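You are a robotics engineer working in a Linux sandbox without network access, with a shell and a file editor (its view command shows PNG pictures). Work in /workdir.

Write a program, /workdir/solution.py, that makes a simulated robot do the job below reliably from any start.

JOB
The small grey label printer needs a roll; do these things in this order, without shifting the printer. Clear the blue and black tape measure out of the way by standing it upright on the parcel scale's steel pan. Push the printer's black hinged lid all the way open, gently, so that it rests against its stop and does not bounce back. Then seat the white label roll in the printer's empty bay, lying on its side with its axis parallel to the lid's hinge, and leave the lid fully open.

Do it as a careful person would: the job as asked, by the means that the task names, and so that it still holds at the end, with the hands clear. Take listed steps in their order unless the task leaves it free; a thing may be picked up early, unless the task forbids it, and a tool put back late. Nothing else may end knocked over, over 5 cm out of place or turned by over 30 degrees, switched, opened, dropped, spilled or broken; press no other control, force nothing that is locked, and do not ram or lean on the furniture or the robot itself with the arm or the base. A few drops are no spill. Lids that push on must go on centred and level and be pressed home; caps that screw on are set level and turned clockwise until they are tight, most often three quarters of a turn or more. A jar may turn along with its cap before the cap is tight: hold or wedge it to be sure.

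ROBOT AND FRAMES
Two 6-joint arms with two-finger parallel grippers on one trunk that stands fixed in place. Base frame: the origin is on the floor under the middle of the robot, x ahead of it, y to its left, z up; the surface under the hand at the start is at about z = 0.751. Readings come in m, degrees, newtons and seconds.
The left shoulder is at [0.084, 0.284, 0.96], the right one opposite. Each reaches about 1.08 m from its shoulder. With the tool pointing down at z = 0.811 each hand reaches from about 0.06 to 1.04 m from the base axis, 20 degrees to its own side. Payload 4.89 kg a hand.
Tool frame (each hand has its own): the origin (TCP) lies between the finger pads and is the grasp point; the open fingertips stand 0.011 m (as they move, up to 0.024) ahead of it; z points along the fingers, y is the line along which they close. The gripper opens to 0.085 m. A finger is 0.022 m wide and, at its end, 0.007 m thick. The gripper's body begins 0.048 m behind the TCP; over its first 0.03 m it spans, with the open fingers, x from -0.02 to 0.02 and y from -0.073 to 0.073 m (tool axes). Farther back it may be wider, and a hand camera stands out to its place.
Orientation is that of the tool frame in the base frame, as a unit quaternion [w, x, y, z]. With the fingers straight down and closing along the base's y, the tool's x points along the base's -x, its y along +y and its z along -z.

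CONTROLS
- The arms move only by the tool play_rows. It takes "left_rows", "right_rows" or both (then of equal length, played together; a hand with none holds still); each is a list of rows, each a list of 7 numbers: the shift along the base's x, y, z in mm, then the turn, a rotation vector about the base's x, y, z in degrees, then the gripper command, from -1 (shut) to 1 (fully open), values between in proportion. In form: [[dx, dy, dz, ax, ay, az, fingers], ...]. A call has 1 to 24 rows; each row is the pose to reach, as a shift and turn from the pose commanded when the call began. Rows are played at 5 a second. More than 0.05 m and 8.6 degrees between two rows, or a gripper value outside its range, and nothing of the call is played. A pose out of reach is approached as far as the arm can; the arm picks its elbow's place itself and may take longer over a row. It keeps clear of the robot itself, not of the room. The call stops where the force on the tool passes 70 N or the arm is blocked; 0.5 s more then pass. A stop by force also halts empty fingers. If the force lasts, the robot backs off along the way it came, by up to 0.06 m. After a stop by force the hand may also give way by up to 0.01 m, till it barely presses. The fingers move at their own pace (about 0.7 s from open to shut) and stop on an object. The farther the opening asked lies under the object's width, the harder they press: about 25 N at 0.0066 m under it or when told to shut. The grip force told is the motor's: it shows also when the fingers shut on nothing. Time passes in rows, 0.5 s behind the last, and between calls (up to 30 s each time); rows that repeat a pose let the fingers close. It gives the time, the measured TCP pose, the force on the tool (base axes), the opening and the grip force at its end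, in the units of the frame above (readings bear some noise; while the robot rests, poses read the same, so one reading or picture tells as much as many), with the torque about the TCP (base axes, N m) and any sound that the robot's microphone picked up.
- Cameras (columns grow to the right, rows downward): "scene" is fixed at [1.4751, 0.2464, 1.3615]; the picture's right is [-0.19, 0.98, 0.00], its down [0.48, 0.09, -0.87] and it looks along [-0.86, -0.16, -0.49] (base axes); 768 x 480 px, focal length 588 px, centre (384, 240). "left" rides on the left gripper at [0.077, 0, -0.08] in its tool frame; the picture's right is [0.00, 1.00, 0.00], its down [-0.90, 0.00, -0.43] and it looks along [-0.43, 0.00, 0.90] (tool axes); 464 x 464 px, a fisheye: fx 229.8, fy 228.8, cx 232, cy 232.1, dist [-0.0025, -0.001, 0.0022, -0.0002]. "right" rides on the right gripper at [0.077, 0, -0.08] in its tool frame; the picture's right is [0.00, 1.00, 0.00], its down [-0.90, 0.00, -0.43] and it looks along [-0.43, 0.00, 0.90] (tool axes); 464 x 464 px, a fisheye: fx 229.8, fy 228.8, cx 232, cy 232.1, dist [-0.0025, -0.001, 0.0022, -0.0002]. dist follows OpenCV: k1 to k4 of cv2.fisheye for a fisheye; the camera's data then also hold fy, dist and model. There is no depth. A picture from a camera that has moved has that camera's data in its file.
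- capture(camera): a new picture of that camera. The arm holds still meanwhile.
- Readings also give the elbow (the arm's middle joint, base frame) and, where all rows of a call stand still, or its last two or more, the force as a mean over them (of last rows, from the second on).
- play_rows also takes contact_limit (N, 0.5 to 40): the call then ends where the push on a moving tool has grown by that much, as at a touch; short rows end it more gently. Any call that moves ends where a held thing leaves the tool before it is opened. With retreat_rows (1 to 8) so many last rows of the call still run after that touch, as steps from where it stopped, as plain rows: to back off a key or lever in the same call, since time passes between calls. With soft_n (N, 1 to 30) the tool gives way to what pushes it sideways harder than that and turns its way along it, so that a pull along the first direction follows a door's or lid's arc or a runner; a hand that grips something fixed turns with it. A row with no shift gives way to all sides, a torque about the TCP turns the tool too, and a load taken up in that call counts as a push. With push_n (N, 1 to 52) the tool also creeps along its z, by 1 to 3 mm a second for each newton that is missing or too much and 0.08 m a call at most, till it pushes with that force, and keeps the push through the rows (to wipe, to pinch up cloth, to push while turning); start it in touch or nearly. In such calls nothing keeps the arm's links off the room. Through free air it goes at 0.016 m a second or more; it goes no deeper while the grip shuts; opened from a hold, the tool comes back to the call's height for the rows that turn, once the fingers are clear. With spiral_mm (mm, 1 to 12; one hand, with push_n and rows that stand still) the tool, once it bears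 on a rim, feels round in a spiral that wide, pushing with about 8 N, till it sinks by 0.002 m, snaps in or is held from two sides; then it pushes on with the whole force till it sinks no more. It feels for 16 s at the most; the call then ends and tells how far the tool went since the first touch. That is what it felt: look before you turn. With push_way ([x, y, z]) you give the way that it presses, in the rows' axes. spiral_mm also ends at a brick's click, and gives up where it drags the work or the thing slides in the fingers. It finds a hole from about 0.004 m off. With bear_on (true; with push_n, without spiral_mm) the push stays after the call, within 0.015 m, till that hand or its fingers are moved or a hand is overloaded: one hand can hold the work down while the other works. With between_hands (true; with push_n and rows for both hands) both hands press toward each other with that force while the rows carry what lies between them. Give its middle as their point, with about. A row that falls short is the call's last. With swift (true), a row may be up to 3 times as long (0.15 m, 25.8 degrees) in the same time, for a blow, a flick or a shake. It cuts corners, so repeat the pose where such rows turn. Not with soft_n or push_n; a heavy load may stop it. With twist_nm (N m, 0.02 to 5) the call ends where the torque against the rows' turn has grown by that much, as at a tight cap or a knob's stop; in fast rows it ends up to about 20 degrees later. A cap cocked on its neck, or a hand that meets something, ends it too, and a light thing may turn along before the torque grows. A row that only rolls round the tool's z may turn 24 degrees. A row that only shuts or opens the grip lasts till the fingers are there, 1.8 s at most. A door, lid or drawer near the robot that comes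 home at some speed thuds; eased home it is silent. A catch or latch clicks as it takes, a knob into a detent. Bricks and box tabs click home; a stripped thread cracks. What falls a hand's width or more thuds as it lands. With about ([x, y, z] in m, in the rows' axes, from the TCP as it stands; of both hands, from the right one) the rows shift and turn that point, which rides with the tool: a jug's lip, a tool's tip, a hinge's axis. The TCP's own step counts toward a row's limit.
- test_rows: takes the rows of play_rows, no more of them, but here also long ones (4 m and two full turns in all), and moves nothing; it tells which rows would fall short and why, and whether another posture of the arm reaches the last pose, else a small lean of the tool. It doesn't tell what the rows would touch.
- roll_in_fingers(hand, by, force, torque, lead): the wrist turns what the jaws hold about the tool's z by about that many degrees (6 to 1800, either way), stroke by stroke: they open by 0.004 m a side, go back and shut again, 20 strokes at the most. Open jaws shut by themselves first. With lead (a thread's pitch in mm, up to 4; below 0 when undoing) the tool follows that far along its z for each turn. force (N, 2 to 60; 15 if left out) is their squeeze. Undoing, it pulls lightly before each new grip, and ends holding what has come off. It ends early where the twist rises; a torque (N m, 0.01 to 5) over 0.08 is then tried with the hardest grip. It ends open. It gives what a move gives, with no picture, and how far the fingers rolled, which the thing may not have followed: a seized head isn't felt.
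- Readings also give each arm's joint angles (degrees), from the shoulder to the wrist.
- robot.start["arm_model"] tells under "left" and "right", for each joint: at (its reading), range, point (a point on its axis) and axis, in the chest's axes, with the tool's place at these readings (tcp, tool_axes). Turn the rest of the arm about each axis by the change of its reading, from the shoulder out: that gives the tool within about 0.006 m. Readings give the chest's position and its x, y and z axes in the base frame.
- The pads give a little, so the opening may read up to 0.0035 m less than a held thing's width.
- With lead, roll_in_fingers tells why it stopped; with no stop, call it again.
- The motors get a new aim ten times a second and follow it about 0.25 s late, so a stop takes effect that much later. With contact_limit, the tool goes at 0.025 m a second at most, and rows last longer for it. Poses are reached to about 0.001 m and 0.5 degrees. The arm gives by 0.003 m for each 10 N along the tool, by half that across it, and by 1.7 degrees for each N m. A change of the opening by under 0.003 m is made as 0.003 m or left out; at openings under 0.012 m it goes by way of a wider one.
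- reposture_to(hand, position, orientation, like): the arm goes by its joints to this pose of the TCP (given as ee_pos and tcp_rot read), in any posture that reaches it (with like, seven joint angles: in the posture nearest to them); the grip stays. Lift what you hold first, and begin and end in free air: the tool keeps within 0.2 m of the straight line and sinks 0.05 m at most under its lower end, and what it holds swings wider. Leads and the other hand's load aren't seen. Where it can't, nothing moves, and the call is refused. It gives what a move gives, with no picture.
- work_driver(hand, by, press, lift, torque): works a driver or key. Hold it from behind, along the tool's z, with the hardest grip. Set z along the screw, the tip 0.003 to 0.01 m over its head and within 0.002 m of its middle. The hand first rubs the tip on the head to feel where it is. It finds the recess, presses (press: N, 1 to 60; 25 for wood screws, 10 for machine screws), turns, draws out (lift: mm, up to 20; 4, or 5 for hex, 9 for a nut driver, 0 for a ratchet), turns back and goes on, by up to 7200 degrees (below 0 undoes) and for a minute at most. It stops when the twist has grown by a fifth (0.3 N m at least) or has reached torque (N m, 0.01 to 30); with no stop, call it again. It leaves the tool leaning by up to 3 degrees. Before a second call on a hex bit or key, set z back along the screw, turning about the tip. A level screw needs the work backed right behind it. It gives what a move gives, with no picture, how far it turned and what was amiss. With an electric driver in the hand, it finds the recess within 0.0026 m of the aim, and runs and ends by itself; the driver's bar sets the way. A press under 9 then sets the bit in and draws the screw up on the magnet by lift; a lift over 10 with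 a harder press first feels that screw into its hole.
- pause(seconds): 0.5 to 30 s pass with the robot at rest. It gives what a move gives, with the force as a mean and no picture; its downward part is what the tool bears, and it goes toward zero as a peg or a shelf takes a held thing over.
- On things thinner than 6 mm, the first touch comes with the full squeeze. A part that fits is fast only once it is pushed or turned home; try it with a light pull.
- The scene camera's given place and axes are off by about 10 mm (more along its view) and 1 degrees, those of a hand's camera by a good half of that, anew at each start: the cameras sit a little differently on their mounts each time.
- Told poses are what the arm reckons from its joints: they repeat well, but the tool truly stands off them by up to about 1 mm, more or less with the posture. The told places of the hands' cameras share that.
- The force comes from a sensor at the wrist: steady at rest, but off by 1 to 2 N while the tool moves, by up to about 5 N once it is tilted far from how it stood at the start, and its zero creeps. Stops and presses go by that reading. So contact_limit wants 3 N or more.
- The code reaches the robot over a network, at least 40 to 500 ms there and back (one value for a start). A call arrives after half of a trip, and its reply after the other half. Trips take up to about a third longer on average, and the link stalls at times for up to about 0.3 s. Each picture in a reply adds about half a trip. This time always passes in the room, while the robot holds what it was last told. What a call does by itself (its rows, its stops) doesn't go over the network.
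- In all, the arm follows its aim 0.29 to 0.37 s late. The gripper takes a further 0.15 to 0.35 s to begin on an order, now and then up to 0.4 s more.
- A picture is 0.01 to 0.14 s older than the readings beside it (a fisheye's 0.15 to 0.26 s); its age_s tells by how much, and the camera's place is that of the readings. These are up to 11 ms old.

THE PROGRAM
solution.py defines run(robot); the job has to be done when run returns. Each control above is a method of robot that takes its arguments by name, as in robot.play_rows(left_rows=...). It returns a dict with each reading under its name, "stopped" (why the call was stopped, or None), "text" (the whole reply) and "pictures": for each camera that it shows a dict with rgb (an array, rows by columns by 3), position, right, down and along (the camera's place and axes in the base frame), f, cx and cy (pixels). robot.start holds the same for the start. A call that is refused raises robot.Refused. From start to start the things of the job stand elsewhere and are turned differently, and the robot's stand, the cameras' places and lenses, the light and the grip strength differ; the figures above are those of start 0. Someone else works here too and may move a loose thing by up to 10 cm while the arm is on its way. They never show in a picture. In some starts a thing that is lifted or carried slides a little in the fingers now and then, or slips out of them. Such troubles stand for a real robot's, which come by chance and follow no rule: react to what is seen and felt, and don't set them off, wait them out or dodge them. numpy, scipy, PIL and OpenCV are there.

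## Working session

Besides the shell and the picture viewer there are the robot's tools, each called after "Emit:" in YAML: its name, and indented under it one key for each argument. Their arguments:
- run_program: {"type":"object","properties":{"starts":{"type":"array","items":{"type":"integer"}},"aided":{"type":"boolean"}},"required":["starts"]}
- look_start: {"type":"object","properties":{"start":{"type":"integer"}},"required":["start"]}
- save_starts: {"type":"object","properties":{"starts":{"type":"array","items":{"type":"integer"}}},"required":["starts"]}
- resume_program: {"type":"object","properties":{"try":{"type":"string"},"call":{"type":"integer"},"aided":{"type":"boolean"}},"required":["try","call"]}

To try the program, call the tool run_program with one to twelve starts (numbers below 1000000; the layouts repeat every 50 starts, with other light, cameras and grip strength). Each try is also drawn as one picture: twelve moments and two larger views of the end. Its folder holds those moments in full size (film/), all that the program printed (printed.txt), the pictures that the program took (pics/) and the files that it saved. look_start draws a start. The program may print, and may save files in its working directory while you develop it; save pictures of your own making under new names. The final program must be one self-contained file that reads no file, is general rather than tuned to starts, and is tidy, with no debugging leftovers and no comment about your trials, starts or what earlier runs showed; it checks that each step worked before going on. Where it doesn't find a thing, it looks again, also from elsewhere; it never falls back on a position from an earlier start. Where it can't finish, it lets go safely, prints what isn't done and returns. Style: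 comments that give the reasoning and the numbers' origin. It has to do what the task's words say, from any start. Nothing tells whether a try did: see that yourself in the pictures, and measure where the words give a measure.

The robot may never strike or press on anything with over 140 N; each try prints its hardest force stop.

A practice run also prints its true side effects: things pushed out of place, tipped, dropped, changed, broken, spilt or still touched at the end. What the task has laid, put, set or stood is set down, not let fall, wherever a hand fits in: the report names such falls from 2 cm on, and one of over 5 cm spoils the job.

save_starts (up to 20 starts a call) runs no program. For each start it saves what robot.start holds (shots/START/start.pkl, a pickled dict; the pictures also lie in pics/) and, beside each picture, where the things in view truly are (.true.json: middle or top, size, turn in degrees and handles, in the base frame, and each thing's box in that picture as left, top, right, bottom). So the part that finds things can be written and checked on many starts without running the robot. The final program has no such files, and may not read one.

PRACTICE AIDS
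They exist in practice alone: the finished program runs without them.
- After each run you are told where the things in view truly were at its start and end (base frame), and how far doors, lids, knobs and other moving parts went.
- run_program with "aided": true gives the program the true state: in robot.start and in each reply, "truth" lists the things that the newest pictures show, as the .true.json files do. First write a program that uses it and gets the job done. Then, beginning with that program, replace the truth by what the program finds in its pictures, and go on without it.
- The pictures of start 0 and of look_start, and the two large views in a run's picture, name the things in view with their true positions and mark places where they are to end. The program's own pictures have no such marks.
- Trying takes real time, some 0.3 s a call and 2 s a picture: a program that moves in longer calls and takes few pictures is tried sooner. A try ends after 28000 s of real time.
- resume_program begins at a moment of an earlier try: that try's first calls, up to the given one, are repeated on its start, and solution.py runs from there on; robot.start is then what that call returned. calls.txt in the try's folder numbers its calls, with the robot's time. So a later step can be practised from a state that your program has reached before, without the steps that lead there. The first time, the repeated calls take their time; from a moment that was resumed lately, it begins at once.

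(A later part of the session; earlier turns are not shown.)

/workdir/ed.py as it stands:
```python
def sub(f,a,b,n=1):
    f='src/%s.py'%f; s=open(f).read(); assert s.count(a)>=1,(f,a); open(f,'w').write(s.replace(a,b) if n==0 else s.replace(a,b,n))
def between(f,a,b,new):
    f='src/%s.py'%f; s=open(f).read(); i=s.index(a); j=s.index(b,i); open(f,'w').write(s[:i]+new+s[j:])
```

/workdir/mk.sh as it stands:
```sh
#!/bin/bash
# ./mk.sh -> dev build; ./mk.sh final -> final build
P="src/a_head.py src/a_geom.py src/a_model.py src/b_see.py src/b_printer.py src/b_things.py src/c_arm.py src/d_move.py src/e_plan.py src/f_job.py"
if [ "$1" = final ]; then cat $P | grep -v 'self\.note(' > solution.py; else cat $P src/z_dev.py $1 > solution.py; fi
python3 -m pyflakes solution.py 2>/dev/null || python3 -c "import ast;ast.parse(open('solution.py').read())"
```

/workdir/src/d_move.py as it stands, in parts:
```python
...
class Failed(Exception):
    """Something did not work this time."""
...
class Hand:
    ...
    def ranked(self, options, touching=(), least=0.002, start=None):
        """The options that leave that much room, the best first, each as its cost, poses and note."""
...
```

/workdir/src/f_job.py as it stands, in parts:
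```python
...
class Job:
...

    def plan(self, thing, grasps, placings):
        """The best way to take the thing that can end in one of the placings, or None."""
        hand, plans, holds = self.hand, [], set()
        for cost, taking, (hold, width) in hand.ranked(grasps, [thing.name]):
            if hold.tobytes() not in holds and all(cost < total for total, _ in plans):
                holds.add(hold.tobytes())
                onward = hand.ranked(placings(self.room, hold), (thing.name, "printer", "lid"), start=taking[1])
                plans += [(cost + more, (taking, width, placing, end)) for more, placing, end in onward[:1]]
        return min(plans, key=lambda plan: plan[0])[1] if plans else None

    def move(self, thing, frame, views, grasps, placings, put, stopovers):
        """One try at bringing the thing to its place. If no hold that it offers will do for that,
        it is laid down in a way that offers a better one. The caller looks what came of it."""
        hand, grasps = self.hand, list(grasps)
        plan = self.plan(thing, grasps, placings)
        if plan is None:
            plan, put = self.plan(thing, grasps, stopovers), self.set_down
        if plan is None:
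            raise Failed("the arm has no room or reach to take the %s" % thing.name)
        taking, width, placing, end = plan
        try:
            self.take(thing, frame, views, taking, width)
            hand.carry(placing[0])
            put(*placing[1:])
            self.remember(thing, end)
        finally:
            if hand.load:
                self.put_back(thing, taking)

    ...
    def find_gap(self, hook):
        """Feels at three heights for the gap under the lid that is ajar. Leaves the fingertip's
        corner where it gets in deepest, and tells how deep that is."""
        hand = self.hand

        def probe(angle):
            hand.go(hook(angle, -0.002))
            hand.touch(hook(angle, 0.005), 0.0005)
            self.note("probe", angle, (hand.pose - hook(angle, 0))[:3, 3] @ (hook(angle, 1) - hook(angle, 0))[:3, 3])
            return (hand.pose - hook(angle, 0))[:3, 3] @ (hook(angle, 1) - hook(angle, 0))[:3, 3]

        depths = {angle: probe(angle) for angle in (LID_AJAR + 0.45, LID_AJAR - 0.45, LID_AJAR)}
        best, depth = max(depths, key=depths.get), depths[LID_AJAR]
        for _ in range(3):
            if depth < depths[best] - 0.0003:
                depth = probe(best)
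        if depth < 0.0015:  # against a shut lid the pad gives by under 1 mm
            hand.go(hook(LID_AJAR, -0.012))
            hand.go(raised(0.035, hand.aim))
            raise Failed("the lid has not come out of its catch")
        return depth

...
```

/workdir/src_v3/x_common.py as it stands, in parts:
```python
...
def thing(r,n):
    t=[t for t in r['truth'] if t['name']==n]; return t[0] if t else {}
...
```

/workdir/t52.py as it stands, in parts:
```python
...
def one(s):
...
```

```bash
cd /workdir && cat src/b_see.py src/b_printer.py
```

```text
# ---------------------------------------------------------------- pictures

class Quirks:
    """What is learnt about a camera on the way."""

    def __init__(self):
        self.mount = np.zeros(6)  # how it sits off its told place: turn and shift, in its own axes
        self.white = np.ones(3)  # the colour that it gives to white


class View:
    """A picture with its camera."""

    def __init__(self, picture, quirks):
        self.quirks = quirks
        self.rgb = np.asarray(picture["rgb"], np.float32)
        self.smooth = cv2.GaussianBlur(self.rgb, (0, 0), 0.8)
        axes = np.array([picture[k] for k in ("right", "down", "along")]).T
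        self.told = pose(Rotation.from_matrix(axes).as_matrix(), picture["position"])
        self.focal = np.array([picture["f"], picture.get("fy", picture["f"])])
        self.centre = np.array([picture["cx"], picture["cy"]]) - 0.5
        self.dist = picture["dist"] if picture.get("model") == "fisheye" else None

    @property
    def camera(self):
        mount = self.quirks.mount
        return self.told @ pose(Rotation.from_rotvec(mount[:3]).as_matrix(), mount[3:])

    @property
    def eye(self):
        return self.camera[:3, 3]

    def _stretch(self, angle):
        return 1 + sum(k * angle ** (2 * n + 2) for n, k in enumerate(self.dist))

    def project(self, points):
        camera = self.camera
        local = (points - camera[:3, 3]) @ camera[:3, :3]
        if self.dist is None:
            scale = 1 / np.maximum(local[..., 2:], 1e-3)
        else:
            off = np.linalg.norm(local[..., :2], axis=-1, keepdims=True) + 1e-12
            angle = np.arctan2(off, local[..., 2:])
            scale = angle * self._stretch(angle) / off
        return self.centre + self.focal * scale * local[..., :2]

    def rays(self, pixels):
        flat = (np.asarray(pixels, float) - self.centre) / self.focal
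        off = np.linalg.norm(flat, axis=-1, keepdims=True) + 1e-12
        angle = np.arctan(off) if self.dist is None else off / self._stretch(off / self._stretch(off))
        return np.concatenate([flat / off * np.sin(angle), np.cos(angle)], -1) @ self.camera[:3, :3].T

    def on_level(self, pixels, height):
        """Where the pixels' rays meet the level plane at that height."""
        rays, eye = self.rays(pixels), self.eye
        return eye + rays * (height - eye[2]) / np.minimum(rays[..., 2:], -1e-3)

    def inside(self, pixels):
        """Whether the pixels show the room, and neither the lens's rim nor the gripper."""
        rows, columns = self.rgb.shape[:2]
        ok = (pixels > 1).all(-1) & (pixels < (columns - 2, rows - 2)).all(-1)
        if self.dist is None:
            return ok
        across, down = np.moveaxis((pixels - self.centre) / self.focal, -1, 0)
        gripper = down > np.where(abs(across) > 0.3, 0.17, 0.63)  # the open fingers, and the palm between them
        return ok & ~gripper & (np.hypot(across, down) < 1.03)

    def sample(self, pixels, image=None):
        image = self.smooth if image is None else image
        at = np.moveaxis(pixels[..., ::-1], -1, 0)
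        if image.ndim == 2:
            return ndimage.map_coordinates(image, at, order=1, mode="nearest")
        return np.stack([self.sample(pixels, image[..., k]) for k in range(image.shape[2])], -1)

    def colour(self, points):
        return self.sample(self.project(points))

    def tint(self, channel):
        """How far that colour channel stands over the other two, as a share of it."""
        image = self.smooth / self.quirks.white
        return (image[..., channel] - np.delete(image, channel, -1).max(-1)) / (image[..., channel] + 15)


def blobs(mask, least):
    """The middles and areas (pixels) of the convex hulls of the mask's patches."""
    found = []
    for outline in cv2.findContours(mask.astype(np.uint8), cv2.RETR_LIST, cv2.CHAIN_APPROX_NONE)[0]:
        m = cv2.moments(cv2.convexHull(outline))
        if m["m00"] >= least and cv2.contourArea(outline, oriented=True) <= 0:  # not a hole
            found.append((np.array([m["m10"], m["m01"]]) / m["m00"], m["m00"]))
    return found


def grid(xs, ys, z):
    return np.array([(x, y, z) for x in xs for y in ys])


def contrast(view, image, inner, outer):
    """By what share the image is brighter at the inner points than at the outer ones; 0 where out of sight."""
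    pixels = view.project(np.array([inner, outer]))
    levels = view.sample(pixels, image)
    return (levels[0] - levels[1]) / (levels.max(0) + 40) * view.inside(pixels[1])


def find_edge(view, image, points, darkward, reach):
    """Near each of a row of points: the pixel where the image falls most steeply, going darkward.

    Also tells which of them are sure, and the image's level on the bright side.
    """
    pixels = view.project(points)
    normal = unit(np.gradient(pixels, axis=0)[:, ::-1] * (1, -1))
    normal *= np.sign(((view.project(points + 0.001 * darkward) - pixels) * normal).sum(-1, keepdims=True))
    offsets = np.arange(-reach - 1, reach + 1.01, 0.25)
    track = pixels[:, None] + offsets[:, None] * normal[:, None]
    level = view.sample(track, image)
    fall = -4 * ndimage.gaussian_filter1d(level, 2.5, axis=1, order=1, mode="nearest")
    peak = fall.argmax(1)
    sure = (fall.max(1) > 0.035 * level[:, 0] + 1) & (abs(offsets[peak]) < reach) & view.inside(track).all(1)
    return track[np.arange(len(peak)), peak], sure, level[:, 0]


def line_misses(view, ends, pixels):
    """By how many pixels these lie off the straight line through the two points."""
    return view.rays(pixels) @ unit(np.cross(*(ends - view.eye))) * view.focal[0]

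# ---------------------------------------------------------------- finding the printer and the scale

MOUNT_SPREAD = np.array([0.008] * 3 + [0.005] * 3)  # how far off a hand camera may sit (rad, m)
KEYS = np.array([(-0.175, -0.045, 0.0095), (-0.175, 0.045, 0.009)])  # the red switch, the green button
SCALE_SWITCH = np.array([0.127, -0.164, -0.011])  # red as well; from the pan's middle


def key_blobs(view):
    return blobs(view.tint(0) > 0.27, 3), blobs(view.tint(1) > 0.085, 3)


def spot_printer(view, height=BENCH_Z + HINGE_UP):
    """The printer's frame at that height, and its merit (0 if it is not seen).

    Of all red and green blobs that lie the right distance apart, that pair counts which sits on a
    white top before a dark lid.
    """
    top = np.r_[grid((-0.145, -0.135), np.linspace(-0.065, 0.065, 7), TOP_Z), grid((-0.19, -0.175, -0.16), (-0.012, 0, 0.012), TOP_Z)]
    lid = grid((-0.10, -0.07, -0.04), (-0.06, -0.03, 0, 0.03, 0.06), TOP_Z)
    places = [[view.on_level(c, height + key[2]) for c, _ in found] for found, key in zip(key_blobs(view), KEYS)]
    best = None, 0
    for red, green in itertools.product(*places):
        ratio = complex(*(green - red)[:2]) / complex(*(KEYS[1] - KEYS[0])[:2])
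        if abs(abs(ratio) - 1) > 0.155:
            continue
        frame = shift((red + green) / 2) @ turn(Z, np.angle(ratio, deg=True)) @ shift(-KEYS.mean(0))
        light, shade = (view.colour(apply(frame, points)) for points in (top, lid))
        level = np.percentile(light.min(-1), 75)
        merit = min(np.mean((light.min(-1) > 0.68 * light.max(-1)) & (light.min(-1) > max(0.75 * level, 50))),
                    np.mean(shade.mean(-1) < 0.7 * level))
        if merit > max(best[1], 0.55):
            best = frame, merit
    return best


def spot_pan(view, height):
    """Of all pans that have their switch on a red blob: that whose bright steel shows the most of
    its outline, and the share that it shows."""
    rim = np.r_[grid(PAN[0:2], np.linspace(-0.11, 0.11, 8), 0), grid(np.linspace(-0.165, 0.165, 12), PAN[2:4], 0)]
    outward = 0.015 * np.trunc(rim / (PAN[1], PAN[3], 1))
    turns = np.array([turn(Z, yaw) @ shift(-SCALE_SWITCH) for yaw in range(0, 360, 2)])
    best = None, 0
    for middle, _ in key_blobs(view)[0]:
        frames = shift(view.on_level(middle, height + SCALE_SWITCH[2])) @ turns
        brighter = contrast(view, view.smooth.min(-1), placed(frames, rim - outward), placed(frames, rim + outward))
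        shares = np.minimum(brighter / 0.3, 1).mean(1)
        if shares.max() > best[1]:
            best = frames[shares.argmax()], shares.max()
    return best


def printer_marks(view, frame, slack):
    """What a view shows of the printer within slack (m) of that frame: its keys and its white top's edges."""
    scale = view.focal[0] / np.linalg.norm(apply(frame, KEYS.mean(0)) - view.eye)
    keys = []
    for key, found in zip(KEYS, key_blobs(view)):
        at = view.project(apply(frame, key))
        near = [(area, c) for c, area in found if np.linalg.norm(c - at) < scale * (slack + 0.004) + 1]
        if near and view.inside(at + 0.018 * scale * unit(at - view.centre)):
            keys.append((key, max(near, key=lambda n: n[0])[1]))
    corners = np.array([(TOP_FRONT, -TOP_HALF, TOP_Z), (TOP_REAR, -TOP_HALF, TOP_Z), (TOP_REAR, TOP_HALF, TOP_Z), (TOP_FRONT, TOP_HALF, TOP_Z)])
    edges = []
    if slack < 0.01:
        for a, b in zip(corners, np.roll(corners, -1, 0)):
            points = apply(frame, np.linspace(a, b, 16)[1:-1])
            outward = frame[:3, :3] @ np.cross(unit(b - a), Z)
            pixels, sure, bright = find_edge(view, view.smooth.min(-1), points, outward, max(slack * scale, 2.5))
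            sure &= bright > 0.7 * np.percentile(bright, 80)  # not where something hides the white
            if sure.sum() > 3:
                edges.append((a, b, pixels[sure]))
    return keys, edges


def printer_misses(view, frame, marks):
    """By how many pixels the marks miss a printer that stands in that frame."""
    keys, edges = marks
    out = [1.5 * (view.project(apply(frame, key)) - pixel) for key, pixel in keys]
    out += [line_misses(view, apply(frame, [a, b]), pixels) for a, b, pixels in edges]
    return np.concatenate(out) if out else np.zeros(0)


def fit_printer(views, frame, free):
    """Refines the printer's frame, looking for its marks ever nearer to where they are due.

    free picks what may change, of: the camera's mount (0 to 5; changed in place), the printer's
    height (6), place (7, 8) and turn (9). Also tells how many marks then fit to within a pixel.
    """
    mount = views[0].quirks.mount
    first = np.r_[mount, np.zeros(4)]

    def moved(values):
        state = first.copy()
        state[free] = values
        mount[:] = state[:6]
        return frame @ shift(state[[7, 8, 6]]) @ turn(Z, 100 * state[9])

    def misses(values, marks):
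        trial = moved(values)
        return np.concatenate([printer_misses(view, trial, shown) for view, shown in zip(views, marks)])

    def costs(change, marks, leniency):  # marks far off count less, and what the marks leave open stays as it is
        off = misses(values + change, marks)
        return np.r_[off / (1 + off ** 2) ** leniency, 0.5 * mount / MOUNT_SPREAD, 10 * change]

    values = first[free]
    for slack, leniency in ((0.02, 0.25), (0.007, 0.35), (0.004, 0.4), (0.002, 0.4)):
        marks = [printer_marks(view, moved(values), slack) for view in views]
        values = values + optimize.least_squares(costs, 0 * values, args=(marks, leniency), x_scale=0.004, max_nfev=40).x
    return moved(values), np.sum(abs(misses(values, marks)) < 1)
```

```bash
cd /workdir && cat src/b_things.py src/z_dev.py && cat t52.py ed.py brief.py mkresume.py
```

```text
# ---------------------------------------------------------------- finding the loose things and the lid

ROUND = np.radians(np.arange(0, 360, 15))
# Stages of a search: how many tries, and how far they scatter (m, degrees).
ROUGH = (500, 0.016, 180), (150, 0.008, 14), (150, 0.005, 9), (150, 0.003, 5)
TUMBLED = (5000, 0.014, 100), (2000, 0.008, 25), (1500, 0.005, 15), (1000, 0.004, 10), (500, 0.003, 7)
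TWIN = (100, 0.002, 8), (100, 0.002, 6), (100, 0.0015, 4)
FINE = (150, 0.004, 7), (150, 0.003, 5), (150, 0.002, 3), (150, 0.0012, 2), (150, 0.0007, 1.2), (150, 0.0004, 0.7)


def corners(box):
    return np.array(list(itertools.product(box[0:2], box[2:4], box[4:6])))


def outline_contrast(view, image, bodies, margin):
    """For each convex body (given by its corners): the contrast across its outline, a margin (m) to either side."""
    rays = bodies - view.eye
    middle = rays.mean(1, keepdims=True)
    ahead, distance = unit(middle), np.linalg.norm(middle, axis=-1, keepdims=True)
    rays = rays * distance / np.maximum((rays * ahead).sum(-1, keepdims=True), 0.01)
    right = unit(np.cross(view.camera[:3, 1], ahead))
    ways = np.cos(ROUND)[:, None] * right + np.sin(ROUND)[:, None] * np.cross(ahead, right)
    hull = np.take_along_axis(rays, (ways @ rays.transpose(0, 2, 1)).argmax(-1)[..., None], 1)
    sides = np.roll(hull, -1, 1) - hull
    points = view.eye + hull + np.linspace(0.1, 0.9, 4)[:, None, None, None] * sides
    outward = unit(np.cross(sides, ahead)) * np.maximum(margin, 1.5 * distance / view.focal[0])  # edges are 3 pixels soft
    return np.average(contrast(view, image, points - outward, points + outward).mean(0), 1, np.linalg.norm(sides, axis=-1))


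def lid_angle(view, printer):
    """The angle at which the lid's outline is darkest against its surroundings, and its face nowhere white."""
    angles = np.arange(0, LID_STOP + 6, 0.5)
    frames = np.array([printer @ turn(Y, angle) for angle in angles])
    face = view.colour(placed(frames, grid(np.linspace(-0.11, -0.01, 9), np.linspace(-0.078, 0.078, 13), 0))).min(-1)
    white = np.median(view.colour(apply(printer, grid([-0.14], np.linspace(-0.06, 0.06, 7), TOP_Z))))
    brighter = outline_contrast(view, view.smooth.max(-1), placed(frames, corners(LID)), 0.003)
    return angles[np.argmin(brighter + 0.5 * np.mean(face > 0.55 * white, 1))]


class Thing:
    """A loose thing, found by trying out frames for its model in the pictures.

    Each kind tells which pixels have its colour and how high its middle rests, rates frames against
    each other, and gives a frame its merit, where 1 is just good enough. floor tells the height of
    what lies under a point; without it the thing may hang or lean in any way.
    """

    def refine(self, views, frames, stages, floor=None):
        """Shifts and turns one frame or several at random, ever less, going on from the best tries each time."""
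        dice = np.random.default_rng(0)
        frames = frames.reshape(-1, 4, 4)
        for count, spread, swing in stages:
            tries = frames[np.arange(count) % len(frames)]
            shifts, turns = dice.normal(size=(2, count, 3)) * (np.arange(count) >= len(frames))[:, None]
            tries[:, :3, 3] += spread * shifts
            tries[:, :3, :3] = Rotation.from_rotvec(swing * turns * (Z if floor else 1), degrees=True).as_matrix() @ tries[:, :3, :3]
            if floor:
                tries[:, 2, 3] = floor(tries[:, :3, 3]) + self.height(frames[0])
            frames = tries[np.argsort(-sum(self.rate(view, tries, spread) for view in views))[:6 + count // 70]]
        return frames[0]

    def seeds(self, views, floor, around, within):
        """Points in space at which all views show a patch of its colour and of about its size."""
        steps = np.arange(-within - 0.06, within + 0.06, 0.004)
        points = np.stack(np.meshgrid(steps, steps, [0.04] if len(views) == 1 else np.arange(0.03, 0.14, 0.015)), -1)
        near = np.linalg.norm(points[..., :2], axis=-1) < within
        points[..., :2] += around[:2]
        points[..., 2] += floor(points)
        patch = np.inf
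        for view in views:
            pixels = view.project(points)
            plan = view.sample(pixels, self.colour(view)) * view.inside(pixels)
            patch = np.minimum(patch, ndimage.gaussian_filter(plan, (4, 4, 0)) - ndimage.gaussian_filter(plan, (12, 12, 0)))
        peaks = (patch == ndimage.maximum_filter(patch, (15, 15, 5))) & (patch > max(1e-3, 0.1 * patch[near].max())) & near
        return points[peaks][np.argsort(-patch[peaks])[:6 // len(views)]]

    def spot(self, views, floor, around, within):
        """Its frame, if the views show it no farther than that from a point; else None."""
        seeds = self.seeds(views, floor, around, within)

        def merit(frame):
            merits = [self.merit(view, frame) for view in views]
            return min(np.mean(merits), 1.6 * min(merits))

        def rating(frame):
            return sum(self.rate(view, frame[None], 0.002)[0] for view in views)

        frames = [self.refine(views, shift(seed) @ rest, ROUGH, floor) for seed in seeds for rest in self.rests]
        frames = [self.refine(views, frame, FINE, floor) for frame in sorted(frames, key=merit)[-3:]]
        if len(views) == 1:
            return max((f for f in frames if merit(f) >= 0.8), key=merit, default=None)
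        found = [(rating(f), f) for f in frames]
        for seed in seeds:
            leaning = self.refine(views, shift(seed), TUMBLED)
            leaning = self.refine(views, max((self.refine(views, leaning @ twin, TWIN) for twin in self.twins), key=rating), FINE)
            found.append((0.85 * rating(leaning), leaning))  # free to move in more ways, it has to fit clearly better
        return max((f for f in found if merit(f[1]) >= 1), key=lambda f: f[0], default=(0, None))[1]


class Tape(Thing):
    """Its frame has x along its length toward the hook, y through its faces and z up from its foot.

    The black case is round above and square below. Each face bears a blue disc of 54 mm, one
    with a black label, one with a steel clip; a blue slider sits on the rim.
    """

    name, radius = "tape measure", 0.047
    box = (-0.036, 0.036, -0.017, 0.017, -TAPE_FOOT, TAPE_FOOT)
    rests = np.eye(4), turn(X, 90), turn(X, -90), turn(Y, 101), turn(Y, -101)  # on its foot, a face or a flank
    twins = [turn(Y, pitch) @ turn(Z, flip) for pitch in range(0, 360, 30) for flip in (0, 180)]
    case = np.array([(0.034 * np.cos(a) - 0.001, y, 0.0445 * np.sin(a) - 0.012) for y in (-0.015, 0.015) for a in ROUND[:13]]
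                    + [(x, y, -0.032) for y in (-0.015, 0.015) for x in (-0.035, 0.033)])

    def __init__(self):
        step, skin = 0.0045, []  # patches: place, normal times area, and whether blue or black
        for x, z, side in itertools.product(*[step * np.arange(-7, 8)] * 2, (-1, 1)):
            label = side < 0 and abs(x) < 0.0195 and abs(z) < 0.0115
            clip = side > 0 and abs(x) < 0.01 and z < 0.02
            if np.hypot(x, z) < 0.032:
                skin.append((x, 0.017 * side, z, *(side * step ** 2 * Y), np.hypot(x, z) < 0.0272 and not (label or clip)))
        for angle, y in itertools.product(range(-176, 180, 8), step * np.arange(-2.5, 3)):
            out, slider = apply(turn(Y, angle), Z), 30 < angle < 57 and abs(y) < 0.008
            skin.append((*((0.035 if slider else 0.032) * out + y * Y), *(step ** 2 * out), slider))
        for angle, side in itertools.product(range(0, 360, 10), (-1, 1)):  # the discs' bevels show even edge-on
            out = apply(turn(Y, angle), Z)
            skin.append((*(0.026 * out + 0.017 * side * Y), *(step ** 2 * (0.3 * out + 0.6 * side * Y)), True))
        skin = np.array(skin)
        self.points, self.normals, self.blue = skin[:, :3] - 0.0015 * X, skin[:, 3:6], skin[:, 6] > 0

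    @classmethod
    def height(cls, frame):
        return 0.0015 - (cls.case @ frame[2, :3]).min()  # the case's outline lies inside its rounded edges

    @staticmethod
    @functools.lru_cache(maxsize=4)
    def colour(view):
        """How surely each pixel is its blue: the measure is about 0.3 there, and under 0.1 on grey and on the cyan mat."""
        red, green, blue = np.moveaxis(view.smooth / view.quirks.white, -1, 0)
        return np.interp((blue - green - 0.3 * abs(green - red)) / (blue + 15), (0.11, 0.22), (0, 1))

    def areas(self, view, frames):
        """Pixels that should be blue and are; that should be blue; and that should be black but are blue."""
        points = placed(frames, self.points)
        sight, pixels = view.eye - points, view.project(points)
        facing = (self.normals @ frames[:, :3, :3].transpose(0, 2, 1) * sight).sum(-1)
        area = np.maximum(facing, 0) * view.focal[0] ** 2 / np.linalg.norm(sight, axis=-1) ** 3 * view.inside(pixels)
        blue = area * view.sample(pixels, self.colour(view))
        return blue[:, self.blue].sum(1), area[:, self.blue].sum(1), blue[:, ~self.blue].sum(1)

    def darkness(self, view, frames, margin):
        return -outline_contrast(view, view.smooth[..., 1], placed(frames, self.case), margin)

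    def rate(self, view, frames, spread):
        right, due, wrong = self.areas(view, frames)
        unit_area = 0.0005 * (view.focal[0] / np.linalg.norm(frames[0, :3, 3] - view.eye)) ** 2
        return (2 * right - 0.7 * due - 0.5 * wrong) / unit_area + 3 * self.darkness(view, frames, spread)

    def merit(self, view, frame):
        right, due, wrong = self.areas(view, frame[None])
        return float(((right - 0.5 * wrong) / (due + 20) + self.darkness(view, frame[None], 0.002))[0]) / 0.5


class Roll(Thing):
    """Its frame has x along its axis."""

    name, radius = "roll", 0.064
    box = (-ROLL_HALF, ROLL_HALF, -ROLL_RADIUS, ROLL_RADIUS, -ROLL_RADIUS, ROLL_RADIUS)
    rests = np.eye(4), turn(Y, 90)
    twins = np.eye(4), turn(Y, 90), turn(Z, 90)
    rims = np.array([(x, ROLL_RADIUS * np.cos(a), ROLL_RADIUS * np.sin(a)) for x in (-ROLL_HALF, ROLL_HALF) for a in ROUND])

    @staticmethod
    def height(frame):
        return ROLL_HALF * abs(frame[2, 0]) + ROLL_RADIUS * np.hypot(*frame[2, 1:3])

    @staticmethod
    @functools.lru_cache(maxsize=4)
    def colour(view):
        return view.smooth.min(-1)

    def rate(self, view, frames, spread):
        return outline_contrast(view, self.colour(view), placed(frames, self.rims), spread)

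    def merit(self, view, frame):
        return float(self.rate(view, frame[None], 0.002)[0]) / 0.3


import pickle
np.set_printoptions(precision=4,suppress=True,linewidth=200)
LM={'bench lamp switch':(-0.4355,0.238),'print button':(-0.175,0.045),'printer switch':(-0.175,-0.045)}
def true_frame(T,far=True):
    a=[(0,0)]; b=[T['printer lid']['pivot'][:2]]
    for k,v in LM.items():
        if k in T and (far or 'print' in k): a.append(v); b.append(T[k]['centre'][:2])
    a=np.array(a);b=np.array(b); A=(a-a.mean(0))@[1,1j];B=(b-b.mean(0))@[1,1j]
    y=np.angle((B*A.conj()).sum()); F=np.eye(4); F[:2,:2]=[[np.cos(y),-np.sin(y)],[np.sin(y),np.cos(y)]]
    F[:2,3]=b.mean(0)-F[:2,:2]@a.mean(0); F[2,3]=T['printer lid']['pivot'][2]
    return F
def say(*a): print(*a,file=open('notes.txt','a'))
class Spy:
    def __init__(s,robot):
        s.r=robot; s.start=robot.start; s.Refused=robot.Refused; s.T={}; s.log=[]; s.calls=[]; s.F=None; s.n=0; s.see(robot.start)
    def see(s,r):
        for t in r.get('truth') or []: s.T[t['name']]=t
        if s.F is None and 'printer lid' in s.T and 'print button' in s.T: s.F=true_frame(s.T); s.p0=np.array(s.T['printer lid']['pivot']); s.c0=np.array(s.T['print button']['centre'])
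    def __getattr__(s,name):
        def call(**k):
            r=getattr(s.r,name)(**k); s.n+=1; s.see(r)
            s.calls.append((s.n,name,k,{a:b for a,b in r.items() if a!='pictures'}))
            if name=='capture':
                j=s.job; q=j.quirks[k['camera']]; s.log.append(dict(n=s.n,camera=k['camera'],truth=dict(s.T),printer=j.room.printer,bench=j.room.bench,pan=j.room.pan,mount=q.mount.copy(),white=q.white,hand=j.hand.pose,F=s.F,things=dict(j.room.things)))
            else:
                x=[l for l in r['text'].split('\n') if l and not l.startswith(('left','right','chest','time','truth'))]
                if (x or r['stopped']) and not ('contact_limit' in k and 'heard' not in r['text'] and 'as was asked' in str(r['stopped'])): say('   #%d'%s.n,str(x).replace('; the commanded pose is now the measured one','')[:250])
            return r
        return call
def note(self,tag,*more,frame=None,name=None,views=(),thing=None):
    s=self.robot; h=self.hand; F=self.room.printer; out=['#%d %.0fs %s'%(s.n,s.calls[-1][3].get('time_s',0) if s.calls else 0,tag)]
    if name:
        t=s.T.get({'roll':'label roll'}.get(name,name)); m=180 if name=='roll' else 360
        if frame is None: out+=['NONE']
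        else:
            out+=[name[:4],'at',apply(inverse(F),frame[:3,3]).round(3),'up',frame[2,:3].round(),'merit',np.round([thing.merit(v,frame) for v in views],2)]
            if t: D=inverse(shift(t.get('top',t.get('centre')))@turn(Z,t['yaw']))@frame; out+=['err',(D[:3,3]*1000).round(1),round((np.degrees(np.arctan2(D[1,0],D[0,0]))+m/2)%m-m/2,1),'tilt',t.get('tilt')]
    elif tag in('first','survey','check'):
        if s.F is not None: D=inverse(true_frame(s.T,False) if tag=='check' else s.F)@F; out+=['err at rib',((apply(D,(-0.11,0,0))-(-0.11,0,0))*1000).round(1),np.degrees(D[1,0]).round(2),'lid',s.T['printer lid']['now']]
    else:
        if 'printer lid' in s.T and s.F is not None: t=s.T['printer lid']; out+=['lid',t['now'],((t['pivot']-s.p0)*1000).round(0),((s.T['print button']['centre']-s.c0)*1000).round(0)]
        if F is not None: out+=['F',(h.force@F[:3,:3]).round(1),'gap',h.gap]
    say(*out,*[np.round(m,4) for m in more])
Job.note=note
def run(robot):
    spy=Spy(robot); job=spy.job=Job(spy)
    try: job.run()
    finally: pickle.dump(spy.log,open('log.pkl','wb')); pickle.dump(spy.calls,open('calls.pkl','wb'))
from data import *
import sys
from multiprocessing import Pool
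def drop(j,rng):
    room=j.room; F=room.printer
    while True:
        a=apply(F,(-0.06,0,0)); b=room.pan[:3,3]-0.04*F[:3,0]
        p=a+rng.uniform(0.1,0.9)*(b-a)+rng.normal(size=3)*0.035
        rest=Tape.rests[rng.choice(5,p=[.1,.35,.35,.1,.1])]
        for _ in range(6):
            f=turn(Z,rng.uniform(0,360))@rest; p[2]=room.floor(p)+Tape.height(f); f[:3,3]=p
            if p[2]>F[2,3]-0.07: break
            if room.clearance(apply(f,Tape.case)+0.004*Z).min()>0: return f
def one(s):
  out=[]
  for k in range(2):
    rng=np.random.default_rng(s*10+k); res=[]
    j,h,F=mock(s); T=dev.truth(s); room=j.room
    room.pan=tpose(T['scale platter']); room.things['scale']=room.pan,SCALE
    tape0=drop(j,rng)
    for h in (h,h.other):
        j.hand=h; h.pose=h.aim=shift((0.5,0.2*np.sign(h.arm.base[1]),1.15))@DOWN; h.other.pose=shift((0.3,0.5*np.sign(h.other.arm.base[1]),1.24))@DOWN
        tape=tape0; r=''
        for n in range(3):
            j.remember(j.tape,tape); G=list(tape_grasps(tape))
            p=j.plan(j.tape,G,tape_placings)
            if p: r+='U'; break
            p=j.plan(j.tape,G,tape_stopovers)
            if not p:
                R=h.room_left(np.array([g[1] for g in G]),[Tape.name]).reshape(-1,3).min(1); g=G[R.argmax()]
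                r+='-%s w%d'%(why(h,g[1],[Tape.name]),g[2][1]*1000); break
            r+='s'; tape=p[3]
        res.append(r)
        if r[-1]=='U': break
    out.append('%s %s %s'%('/'.join(res),(apply(inverse(F),tape0[:3,3])[:2]*100).round(),'flat' if abs(tape0[2,1])>.9 else 'rim'))
  return s,out
if __name__=='__main__':
  with Pool(2) as p:
    for l in p.imap(one,eval(sys.argv[1])): print(*l,flush=True)
def sub(f,a,b,n=1):
    f='src/%s.py'%f; s=open(f).read(); assert s.count(a)>=1,(f,a); open(f,'w').write(s.replace(a,b) if n==0 else s.replace(a,b,n))
def between(f,a,b,new):
    f='src/%s.py'%f; s=open(f).read(); i=s.index(a); j=s.index(b,i); open(f,'w').write(s[:i]+new+s[j:])
import sys,glob,re,numpy as np
def nums(s): return [float(x) for x in re.findall(r'-?\d+\.?\d*',s)]
for f in sorted(glob.glob('runs/%s*/notes.txt'%sys.argv[1]),key=lambda f:nums(f)):
    out=[]; extra=[]
    for l in open(f):
        w=l.split(); 
        if l.startswith('   #'):
            if 'held thing' in l: out.append(w[0]+'DROP')
            elif 'heard: click' not in l: extra.append(l.strip()[:160])
            continue
        tag=w[2]
        if tag=='TROUBLE': extra.append(w[0]+' '+l.split('TROUBLE')[1].split(' lid ')[0].strip())
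        elif 'NONE' in l: out.append(w[0]+tag[:4]+'0')
        elif tag in('pan','found','near') and 'err' in l:
            e=nums(l.split('err')[1].split('tilt')[0]); 
            if np.hypot(*e[:2])>(10 if tag=='pan' else 3) or abs(e[3])>6: out.append('%s%s err%s'%(w[0],tag,np.round(e).astype(int).tolist()))
        elif tag=='down': out.append('down%.0f'%(1000*float(w[-1])))
        elif tag=='touch': out.append('tilt%.0f'%float(w[-1]))
        elif tag=='let': out.append('ajar%s/%sN'%(w[5],w[-1]))
        elif tag=='probe': out.append('p%.1f'%(1000*float(w[-1])))
        elif tag=='SAG': out.append(w[0]+'SAG')
        elif tag=='entry': out.append('in%.1f'%(1000*nums(l.split('gap')[1])[1]))
        elif tag=='arc' and w[3]!='None': extra.append(l[:90])
        elif tag=='stop': out.append('stop'+w[-1])
        elif tag=='seat': out.append('seat%.0f'%(1000*float(w[-1])))
        elif tag=='bay': out.append('bay'+l.split('merit ')[1].split(']')[0].replace('  ',' ')+']')
        elif tag=='end': out.append('END %s %s'%(w[1],re.sub(r'[ .]+',' ',l.split('lid')[1].split('F')[0]) if 'lid' in l else ''))
    print(f.split('/')[1][9:],*out[:24]); 
    for e in extra[:8]: print('     ',e)
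import pickle,sys,os,numpy as np,dev
run,call,body=sys.argv[1],int(sys.argv[2]),sys.argv[3]
L=[l for l in pickle.load(open('runs/%s/log.pkl'%run,'rb')) if l['n']<=call][-1]
st=dev.start(int(run.split('start')[1])%50)
D=dict(L=L,arm_model=st['arm_model'])
open('/tmp/res.py','w').write('''
D=pickle.loads(%r)
def run(robot):
    robot.start.setdefault('arm_model',D['arm_model']); L=D['L']
    spy=Spy(robot); spy.T={**L['truth'],**spy.T}; spy.F=L['F']; spy.p0=np.array(L['truth']['printer lid']['pivot']); spy.c0=np.array(L['truth']['print button']['centre'])
    job=spy.job=Job(spy); room=job.room
    job.hand=job.hands[L['camera']=='right']; q=job.quirks[L['camera']]; q.mount=L['mount']; q.white=L['white']
    room.printer,room.bench,room.pan,room.things=L['printer'],L['bench'],L['pan'],L['things']
    try: body(job,job.hand,room,spy)
    finally: pickle.dump(spy.log,open('log.pkl','wb')); pickle.dump(spy.calls,open('calls.pkl','wb'))
'''%pickle.dumps(D)+open(body).read())
os.system('./mk.sh /tmp/res.py')
```

```bash
cd /workdir && cp -r src src_v4 && python3 - <<'E'
from ed import *
between('f_job','    def plan(self, thing','        taking, width, placing, end = plan','''    def plan(self, thing, grasps, placings, least):
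        """The best way to take the thing that leaves that much room and can end in one of the placings, or None."""
        hand, plans, holds = self.hand, [], set()
        for cost, taking, (hold, width) in hand.ranked(grasps, [thing.name], least):
            if hold.tobytes() not in holds and all(cost < total for total, _ in plans):
                holds.add(hold.tobytes())
                onward = hand.ranked(placings(self.room, hold), (thing.name, "printer", "lid"), start=taking[1])
                plans += [(cost + more, (taking, width, placing, end)) for more, placing, end in onward[:1]]
        return min(plans, key=lambda plan: plan[0])[1] if plans else None

    def move(self, thing, frame, views, grasps, placings, put, stopovers):
        """One try at bringing the thing to its place. If no hold that it offers will do for that,
        it is laid down in a way that offers a better one. The caller looks what came of it."""
        hand, grasps = self.hand, list(grasps)
        # In a tight spot, the 5 mm are given up by which the balls overstate the gripper; it feels its way in.
        for least, (onward, put) in itertools.product((0.002, -0.005), ((placings, put), (stopovers, self.set_down))):
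            plan = self.plan(thing, grasps, onward, least)
            if plan:
                break
        else:
            raise Failed("the arm has no room or reach to take the %s" % thing.name)
''')
sub('f_job','''        if depth < 0.0015:  # against a shut lid the pad gives by under 1 mm''','''        if depths[best] < 0.0012:  # against a shut lid the pad gives by under 1 mm''')
E
sed -i 's/p=j.plan(j.tape,G,tape_placings)/p=j.plan(j.tape,G,tape_placings,0.002) or (not j.plan(j.tape,G,tape_stopovers,0.002) and j.plan(j.tape,G,tape_placings,-0.005))/; s/p=j.plan(j.tape,G,tape_stopovers)$/p=j.plan(j.tape,G,tape_stopovers,0.002) or j.plan(j.tape,G,tape_stopovers,-0.005)/' t52.py
./mk.sh; head -30 data.py; time python3 t52.py "[4,5,7,10,14,18,24,27,31,34,0,1]"
```

```text
from off import *
import os
def run_views(folder):
    L=pickle.load(open(folder+'/log.pkl','rb')); fs=sorted(f for f in glob.glob(folder+'/pics/*.png') if '/000_' not in f)
    assert len(fs)==len(L),(len(fs),len(L))
    last={}; out=[]
    for l in L: q=last[l['camera']]=Quirks(); q.mount=l['mount']; q.white=l.get('white',q.white)
    for f,l in zip(fs,L):
        v=View(dev.load_pic(f),last[l['camera']]); v.name=l['camera']; v.log=l; v.file=f; out.append(v)
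    return out
def tpose(t): return shift(t.get('top',t.get('centre')))@turn(Z,t['yaw'])
def vortho(v,F,a,b,res):
    A,B=np.meshgrid(np.arange(*a,res),np.arange(*b,res)[::-1]); P=apply(F,np.stack([A,B,0*A],-1))
    uv=v.project(P).astype(np.float32); return cv2.remap(v.rgb[:,:,::-1].copy(),uv[...,0],uv[...,1],cv2.INTER_CUBIC).clip(0,255)
4 ['sU [ -8. -23.] flat', 'U [-10. -15.] rim']
5 ["-['-3 printer:ball12 p1', '-1 scale:ball7 p1'] w67/sU [-14. -18.] flat", 'ssU [-11. -14.] flat']
7 ['U [-12. -10.] rim', 'sU [ -3. -10.] rim']
10 ['sU [-14. -15.] flat', 'sU [-15. -15.] flat']
14 ['sU [-12. -12.] rim', 'sU [ -1. -11.] rim']
18 ['U [ -4. -11.] rim', 'U [-10. -11.] rim']
24 ['ssU [-10. -12.] rim', 'U [-13. -13.] flat']
27 ['sU [-25. -10.] rim', 'U [-22. -10.] rim']
31 ['sU [-12. -11.] rim', 'sU [-13. -11.] rim']
34 ["-['-14 printer:ball11 p1', '-12 joint p0'] w67/-['-14 printer:ball11 p1', '-12 joint p0'] w67 [  0. -11.] flat", "-['-11 scale:ball8 p1', '-10 printer:ball12 p1'] w67/U [ -4. -11.] rim"]
0 ['U [ -6. -11.] rim', 'sU [-14. -11.] rim']
1 ['U [-11. -11.] rim', 'sU [ -8. -12.] rim']
real	0m19.709s
user	0m36.518s
sys	0m1.350s
```

Emit:
run_program:
  starts: [4,10]
  aided: true

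```text
start 4: the program ran to its end; ended at 590 s after 184 calls; force stops 0; side effects: tape measure tipped; printer lid was not taken as far as it goes; picture: runs/032_start4/film.png
truly, at the start (base frame, m): tape measure middle [0.944, 0.177, 0.913], turned -85.0 degrees; scale platter top [0.877, -0.225, 0.817], turned 3.0 degrees; printer lid middle [0.942, 0.177, 0.874], turned to -0.0 degrees (shut 0.0, open 100.0); label roll middle [0.51, -0.106, 0.796], turned -164.0 degrees; bench lamp switch middle [0.551, 0.383, 1.149], turned to 8.0 degrees (shut -8.0, open 8.0); cleaning rag middle [0.436, 0.256, 0.757], its own corners [[0.293, 0.291, 0.757], [0.295, 0.288, 0.758], [0.548, 0.344, 0.758], [0.548, 0.346, 0.757]], 52% lying open; daylight lamp box middle [0.644, -0.39, 0.869], turned -85.0 degrees; print button middle [0.826, 0.212, 0.883], slid to -0.0 (shut 0.0, open 0.003)
truly, at the end (base frame, m): tape measure middle [0.872, -0.228, 0.851], turned -154.0 degrees; scale platter top [0.877, -0.225, 0.817], turned 3.0 degrees; printer lid middle [0.942, 0.178, 0.874], turned to -0.0 degrees (shut 0.0, open 100.0); label roll middle [0.51, -0.106, 0.796], turned -164.0 degrees; bench lamp switch middle [0.551, 0.383, 1.149], turned to 8.0 degrees (shut -8.0, open 8.0); daylight lamp box middle [0.653, -0.524, 0.869], turned -80.0 degrees; long carton flap middle [0.773, -0.7, 1.058], turned to 120.0 degrees (shut 0.0, open 120.0); daylight lamp box middle [0.644, -0.39, 0.869], turned -85.0 degrees
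truly, parts that move: printer lid turns from 0 (shut) to 100 (open) degrees: -0 at the start, -0 to -0 on the way, -0 at the end; bench lamp switch turns from -8 (shut) to 8 (open) degrees: 8 at the start, 8 to 8 on the way, 8 at the end; print button slides from 0 (shut) to 3 (open) mm: -0 at the start, -0 to -0 on the way, -0 at the end; long carton flap turns from 0 (shut) to 120 (open) degrees: 120 at the start, -0.2 to 120 on the way, 120 at the end; printer switch turns from -8 (shut) to 8 (open) degrees: -8 at the start, -8 to -8 on the way, -8 at the end; long carton flap turns from 0 (shut) to 120 (open) degrees: -0.2 at the start, -0.2 to -0.2 on the way, -0.2 at the end; long carton flap turns from 0 (shut) to 120 (open) degrees: 120 at the start, 120 to 120 on the way, 120 at the end; short carton flap turns from 0 (shut) to 120 (open) degrees: 120 at the start, 120 to 120 on the way, 120 at the end
Giving up: the load has slipped out of the fingers. Not done: stand the tape measure on the pan; open the lid; seat the roll.

start 10: the program ran to its end; ended at 353 s after 126 calls; force stops 0; side effects: none; picture: runs/032_start10/film.png
truly, at the start (base frame, m): tape measure middle [0.95, 0.273, 0.909], turned -83.0 degrees; scale platter top [0.92, -0.116, 0.812], turned -76.0 degrees; printer lid middle [0.949, 0.273, 0.87], turned to -0.0 degrees (shut 0.0, open 100.0); label roll middle [0.47, -0.049, 0.791], turned -145.0 degrees; bench lamp switch middle [0.551, 0.466, 1.145], turned to 8.0 degrees (shut -8.0, open 8.0); daylight lamp box middle [0.669, -0.303, 0.864], turned -83.0 degrees; cleaning rag middle [0.44, 0.336, 0.753], its own corners [[0.296, 0.367, 0.752], [0.298, 0.364, 0.754], [0.549, 0.428, 0.754],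 [0.55, 0.43, 0.752]], 52% lying open; tare button middle [0.775, -0.215, 0.8], slid to -0.0 (shut 0.0, open 0.003); scale switch middle [0.79, -0.278, 0.8], turned to 8.0 degrees (shut -8.0, open 8.0); print button middle [0.831, 0.305, 0.879], slid to -0.0 (shut 0.0, open 0.003); short carton flap middle [0.925, -0.329, 1.049], turned to 120.0 degrees (shut 0.0, open 120.0); daylight lamp box middle [0.682, -0.437, 0.864], turned -78.0 degrees
truly, at the end (base frame, m): tape measure middle [0.908, -0.071, 0.846], turned 164.0 degrees; scale platter top [0.92, -0.116, 0.812], turned -76.0 degrees; printer lid middle [1.022, 0.283, 0.93], turned to 100.0 degrees (shut 0.0, open 100.0); label roll middle [0.945, 0.273, 0.811], turned -83.0 degrees; long carton flap middle [0.808, -0.609, 1.054], turned to 120.0 degrees (shut 0.0, open 120.0)
truly, parts that move: printer lid turns from 0 (shut) to 100 (open) degrees: -0 at the start, -0 to 100 on the way, 100 at the end; bench lamp switch turns from -8 (shut) to 8 (open) degrees: 8 at the start, 8 to 8 on the way, 8 at the end; tare button slides from 0 (shut) to 3 (open) mm: -0 at the start, -0 to -0 on the way, -0 at the end; scale switch turns from -8 (shut) to 8 (open) degrees: 8 at the start, 8 to 8 on the way, 8 at the end; print button slides from 0 (shut) to 3 (open) mm: -0 at the start, -0 to -0 on the way, -0 at the end; short carton flap turns from 0 (shut) to 120 (open) degrees: 120 at the start, 120 to 120 on the way, 120 at the end; long carton flap turns from 0 (shut) to 120 (open) degrees: 120 at the start, 120 to 120 on the way, 120 at the end; printer switch turns from -8 (shut) to 8 (open) degrees: -8 at the start, -8 to -8 on the way, -8 at the end
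```

```bash
cd /workdir && python3 brief.py 032; cut -c1-190 runs/032_start4/notes.txt | grep -v glimpse
```

```text
4 #32DROP #48DROP #73near err[60, 37, -4, -9] #87DROP #104DROP #113found err[-3, -1, -4, -178] #115near err[-3, -1, -4, -179] down-3 #132found err[-1, -2, 0, -88] #134near err[-1, -2, 0, -89] down2 #158SAG down28 down-0 END 590s  -0 0 [0 1 0 ] [0 1 0 ] 
      #34 the load has slipped out of the fingers
      #50 the load has slipped out of the fingers
      #64 the fingers did not get round the tape measure
      #73 the tape measure has moved
      #89 the load has slipped out of the fingers
      #106 the load has slipped out of the fingers
10 #32SAG down29 tilt18 ajar2.6/1.8N p1.9 p2.9 p2.3 p3.2 in3.2 stop101.0 seat0 bay[1.25 1.58] END 352s  100 0 [1 1 0 ] [1 0 0 ] 
#0 0s first err at rib [ 1.5 -5.2 -5. ] 0.0 lid -0.0
#6 0s survey err at rib [-0.9 -7.2  2.4] -0.57 lid -0.0 60
#9 0s survey err at rib [-1.5 -0.6  3.5] -0.48 lid -0.0 120
#11 0s survey err at rib [-0.5  0.6 -1.2] 0.0 lid -0.0 162
#14 0s survey err at rib [-0.6  0.3 -0.6] -0.02 lid -0.0 222
#16 0s survey err at rib [-0.5  0.4 -1. ] 0.01 lid -0.0 282
#18 0s pan scal at [-0.165 -0.398 -0.057] up [0. 0. 1.] merit [] err [-5.2 -3.  -1. ] 1.0 tilt None 0.6934
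#25 0s found tape at [-0.06   0.     0.039] up [0. 0. 1.] merit [1.67 1.42 1.96] err [-0.6 -0.4 -1. ] 3.7 tilt 1
#27 0s near tape at [-0.06  -0.     0.039] up [0. 0. 1.] merit [1.75] err [-0.1 -0.1 -1. ] 1.2 tilt 1
#30 96s grip lid -0.0 [0. 0. 0.] [0. 0. 0.] F [ 0.2 -0.5  1.3] gap 0.0319 24.8142
   #32 ['heard: thud', 'stopped in row 24 (left hand): the held thing left the tool']
#34 112s TROUBLE the load has slipped out of the fingers lid -0.0 [0. 1. 0.] [0. 1. 0.] F [ 0.7 -0.3 -0.4] gap 0.0852
#41 0s found tape at [-0.093 -0.129 -0.078] up [0. 0. 1.] merit [1.63 1.76 1.57] err [0.1 1.3 2.8] 0.0 tilt 1
#43 0s near tape at [-0.092 -0.13  -0.08 ] up [ 0. -0.  1.] merit [1.73] err [ 0.5 -0.4  1.3] -1.2 tilt 1
#46 157s grip lid -0.0 [0. 1. 0.] [0. 1. 0.] F [ 0.5 -1.5  2.5] gap 0.0319 39.7226
   #48 ['stopped in row 7 (left hand): the held thing left the tool']
#50 173s TROUBLE the load has slipped out of the fingers lid -0.0 [0. 1. 0.] [0. 1. 0.] F [ 1.3 -0.8 -0.8] gap 0.0852
#56 0s found tape at [-0.113 -0.143 -0.102] up [ 0. -1.  0.] merit [1.83 1.95 2.13] err [ 1.7  1.7 -3.5] -0.3 tilt 90
#59 0s near tape at [-0.114 -0.142 -0.102] up [ 0. -1.  0.] merit [1.58] err [ 1.   2.6 -3.5] -1.5 tilt 90
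#62 211s grip lid -0.0 [0. 1. 0.] [0. 1. 0.] F [-1.1 -1.5  2.6] gap 0.0744 12.7808
#64 215s TROUBLE the fingers did not get round the tape measure lid -0.0 [0. 1. 0.] [0. 1. 0.] F [ 0.4 -0.5 -0.3] gap 0.0852
#71 0s found tape at [-0.115 -0.142 -0.102] up [ 0. -1.  0.] merit [1.76 1.98 1.94] err [ 0.9  2.1 -3.5] -3.1 tilt 90
#73 0s near tape at [-0.115 -0.142 -0.102] up [ 0. -1.  0.] merit [-0.05] err [59.9 37.  -3.5] -8.6 tilt 90
#73 0s TROUBLE the tape measure has moved lid -0.0 [0. 1. 0.] [0. 1. 0.] F [ 0.4 -0.2  0.2] gap 0.0852
#80 0s found tape at [-0.176 -0.176 -0.098] up [ 0. -1. -0.] merit [1.96 2.3  2.34] err [-0.5  1.5  0.4] 0.2 tilt 90
#82 0s near tape at [-0.177 -0.176 -0.098] up [ 0. -1. -0.] merit [2.41] err [-0.8  1.2  0.5] -0.8 tilt 90
#85 289s grip lid -0.0 [0. 1. 0.] [0. 1. 0.] F [ 0.7 -1.2  0.5] gap 0.0677 27.5198
   #87 ['stopped in row 3 (left hand): the held thing left the tool']
#89 298s TROUBLE the load has slipped out of the fingers lid -0.0 [0. 1. 0.] [0. 1. 0.] F [ 0.9 -0.9  0.7] gap 0.0852
#96 0s found tape at [-0.176 -0.174 -0.102] up [ 0. -1.  0.] merit [2.08 2.03 1.91] err [-0.   0.8 -3.5] 0.8 tilt 90
#99 0s near tape at [-0.175 -0.174 -0.102] up [ 0. -1.  0.] merit [1.62] err [ 0.8  0.9 -3.5] 1.8 tilt 90
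#102 344s grip lid -0.0 [0. 1. 0.] [0. 1. 0.] F [-1.7 -0.9  5.7] gap 0.0672 26.0
   #104 ['stopped in row 10 (left hand): the held thing left the tool']
#106 357s TROUBLE the load has slipped out of the fingers lid -0.0 [0. 1. 0.] [0. 1. 0.] F [ 0.3 -1.1  1.4] gap 0.0852
#113 0s found tape at [-0.202 -0.17  -0.102] up [0. 1. 0.] merit [1.48 1.72 1.81] err [-2.7 -1.3 -3.5] -178.4 tilt 90
#115 0s near tape at [-0.203 -0.17  -0.102] up [0. 1. 0.] merit [2.01] err [-2.8 -1.3 -3.5] -178.8 tilt 90
#118 396s grip lid -0.0 [0. 1. 0.] [0. 1. 0.] F [-1.3 -0.2  3.5] gap 0.0708 18.0
#123 414s down lid -0.0 [0. 1. 0.] [0. 1. 0.] F [ 0.6 -1.6  0.2] gap 0.0708 -0.0026
#132 0s found tape at [-0.255 -0.346 -0.041] up [ 0. -1.  0.] merit [1.98 2.04 2.06] err [-1.  -2.3 -0.5] -88.5 tilt 90
#134 0s near tape at [-0.254 -0.346 -0.041] up [ 0. -1.  0.] merit [2.1] err [-1.2 -2.4 -0.5] -89.4 tilt 90
#137 458s grip lid -0.0 [0. 1. 0.] [0. 1. 0.] F [ 1.8 -1.3  5.3] gap 0.0667 46.0
#142 473s down lid -0.0 [0. 1. 0.] [0. 1. 0.] F [ 0.3 -1.5  1. ] gap 0.0667 0.002
#151 0s found tape at [-0.171 -0.402 -0.022] up [ 1.  0. -0.] merit [1.95 1.97 1.71] err [ 1.1  0.3 -0.3] -2.7 tilt 101
#153 0s near tape at [-0.171 -0.403 -0.022] up [ 1.  0. -0.] merit [2.07] err [ 1.4  1.2 -0.3] -3.7 tilt 101
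#156 512s grip lid -0.0 [0. 1. 0.] [0. 1. 0.] F [ 0.9 -1.9  5.2] gap 0.0667 37.4247
#158 516s SAG lid -0.0 [0. 1. 0.] [0. 1. 0.] F [ 0.4 -0.8  2.9] gap 0.0648
#162 524s down lid -0.0 [0. 1. 0.] [0. 1. 0.] F [ 0.5 -1.1  0.5] gap 0.0643 0.0275
#171 0s found tape at [-0.165 -0.389 -0.022] up [ 1.  0. -0.] merit [1.81 2.03 2.04] err [ 1.8 -0.2 -0.3] -1.5 tilt 101
#173 0s near tape at [-0.165 -0.388 -0.022] up [ 1.  0. -0.] merit [2.15] err [ 1.4 -0.5 -0.3] -2.3 tilt 101
#176 569s grip lid -0.0 [0. 1. 0.] [0. 1. 0.] F [ 0.9 -1.8  2.3] gap 0.0677 37.4247
#180 578s down lid -0.0 [0. 1. 0.] [0. 1. 0.] F [ 0.1 -1.3  0.9] gap 0.0677 -0.0002
#184 590s end lid -0.0 [0. 1. 0.] [0. 1. 0.] F [ 0.3 -1.3  0.6] gap 0.0852
```

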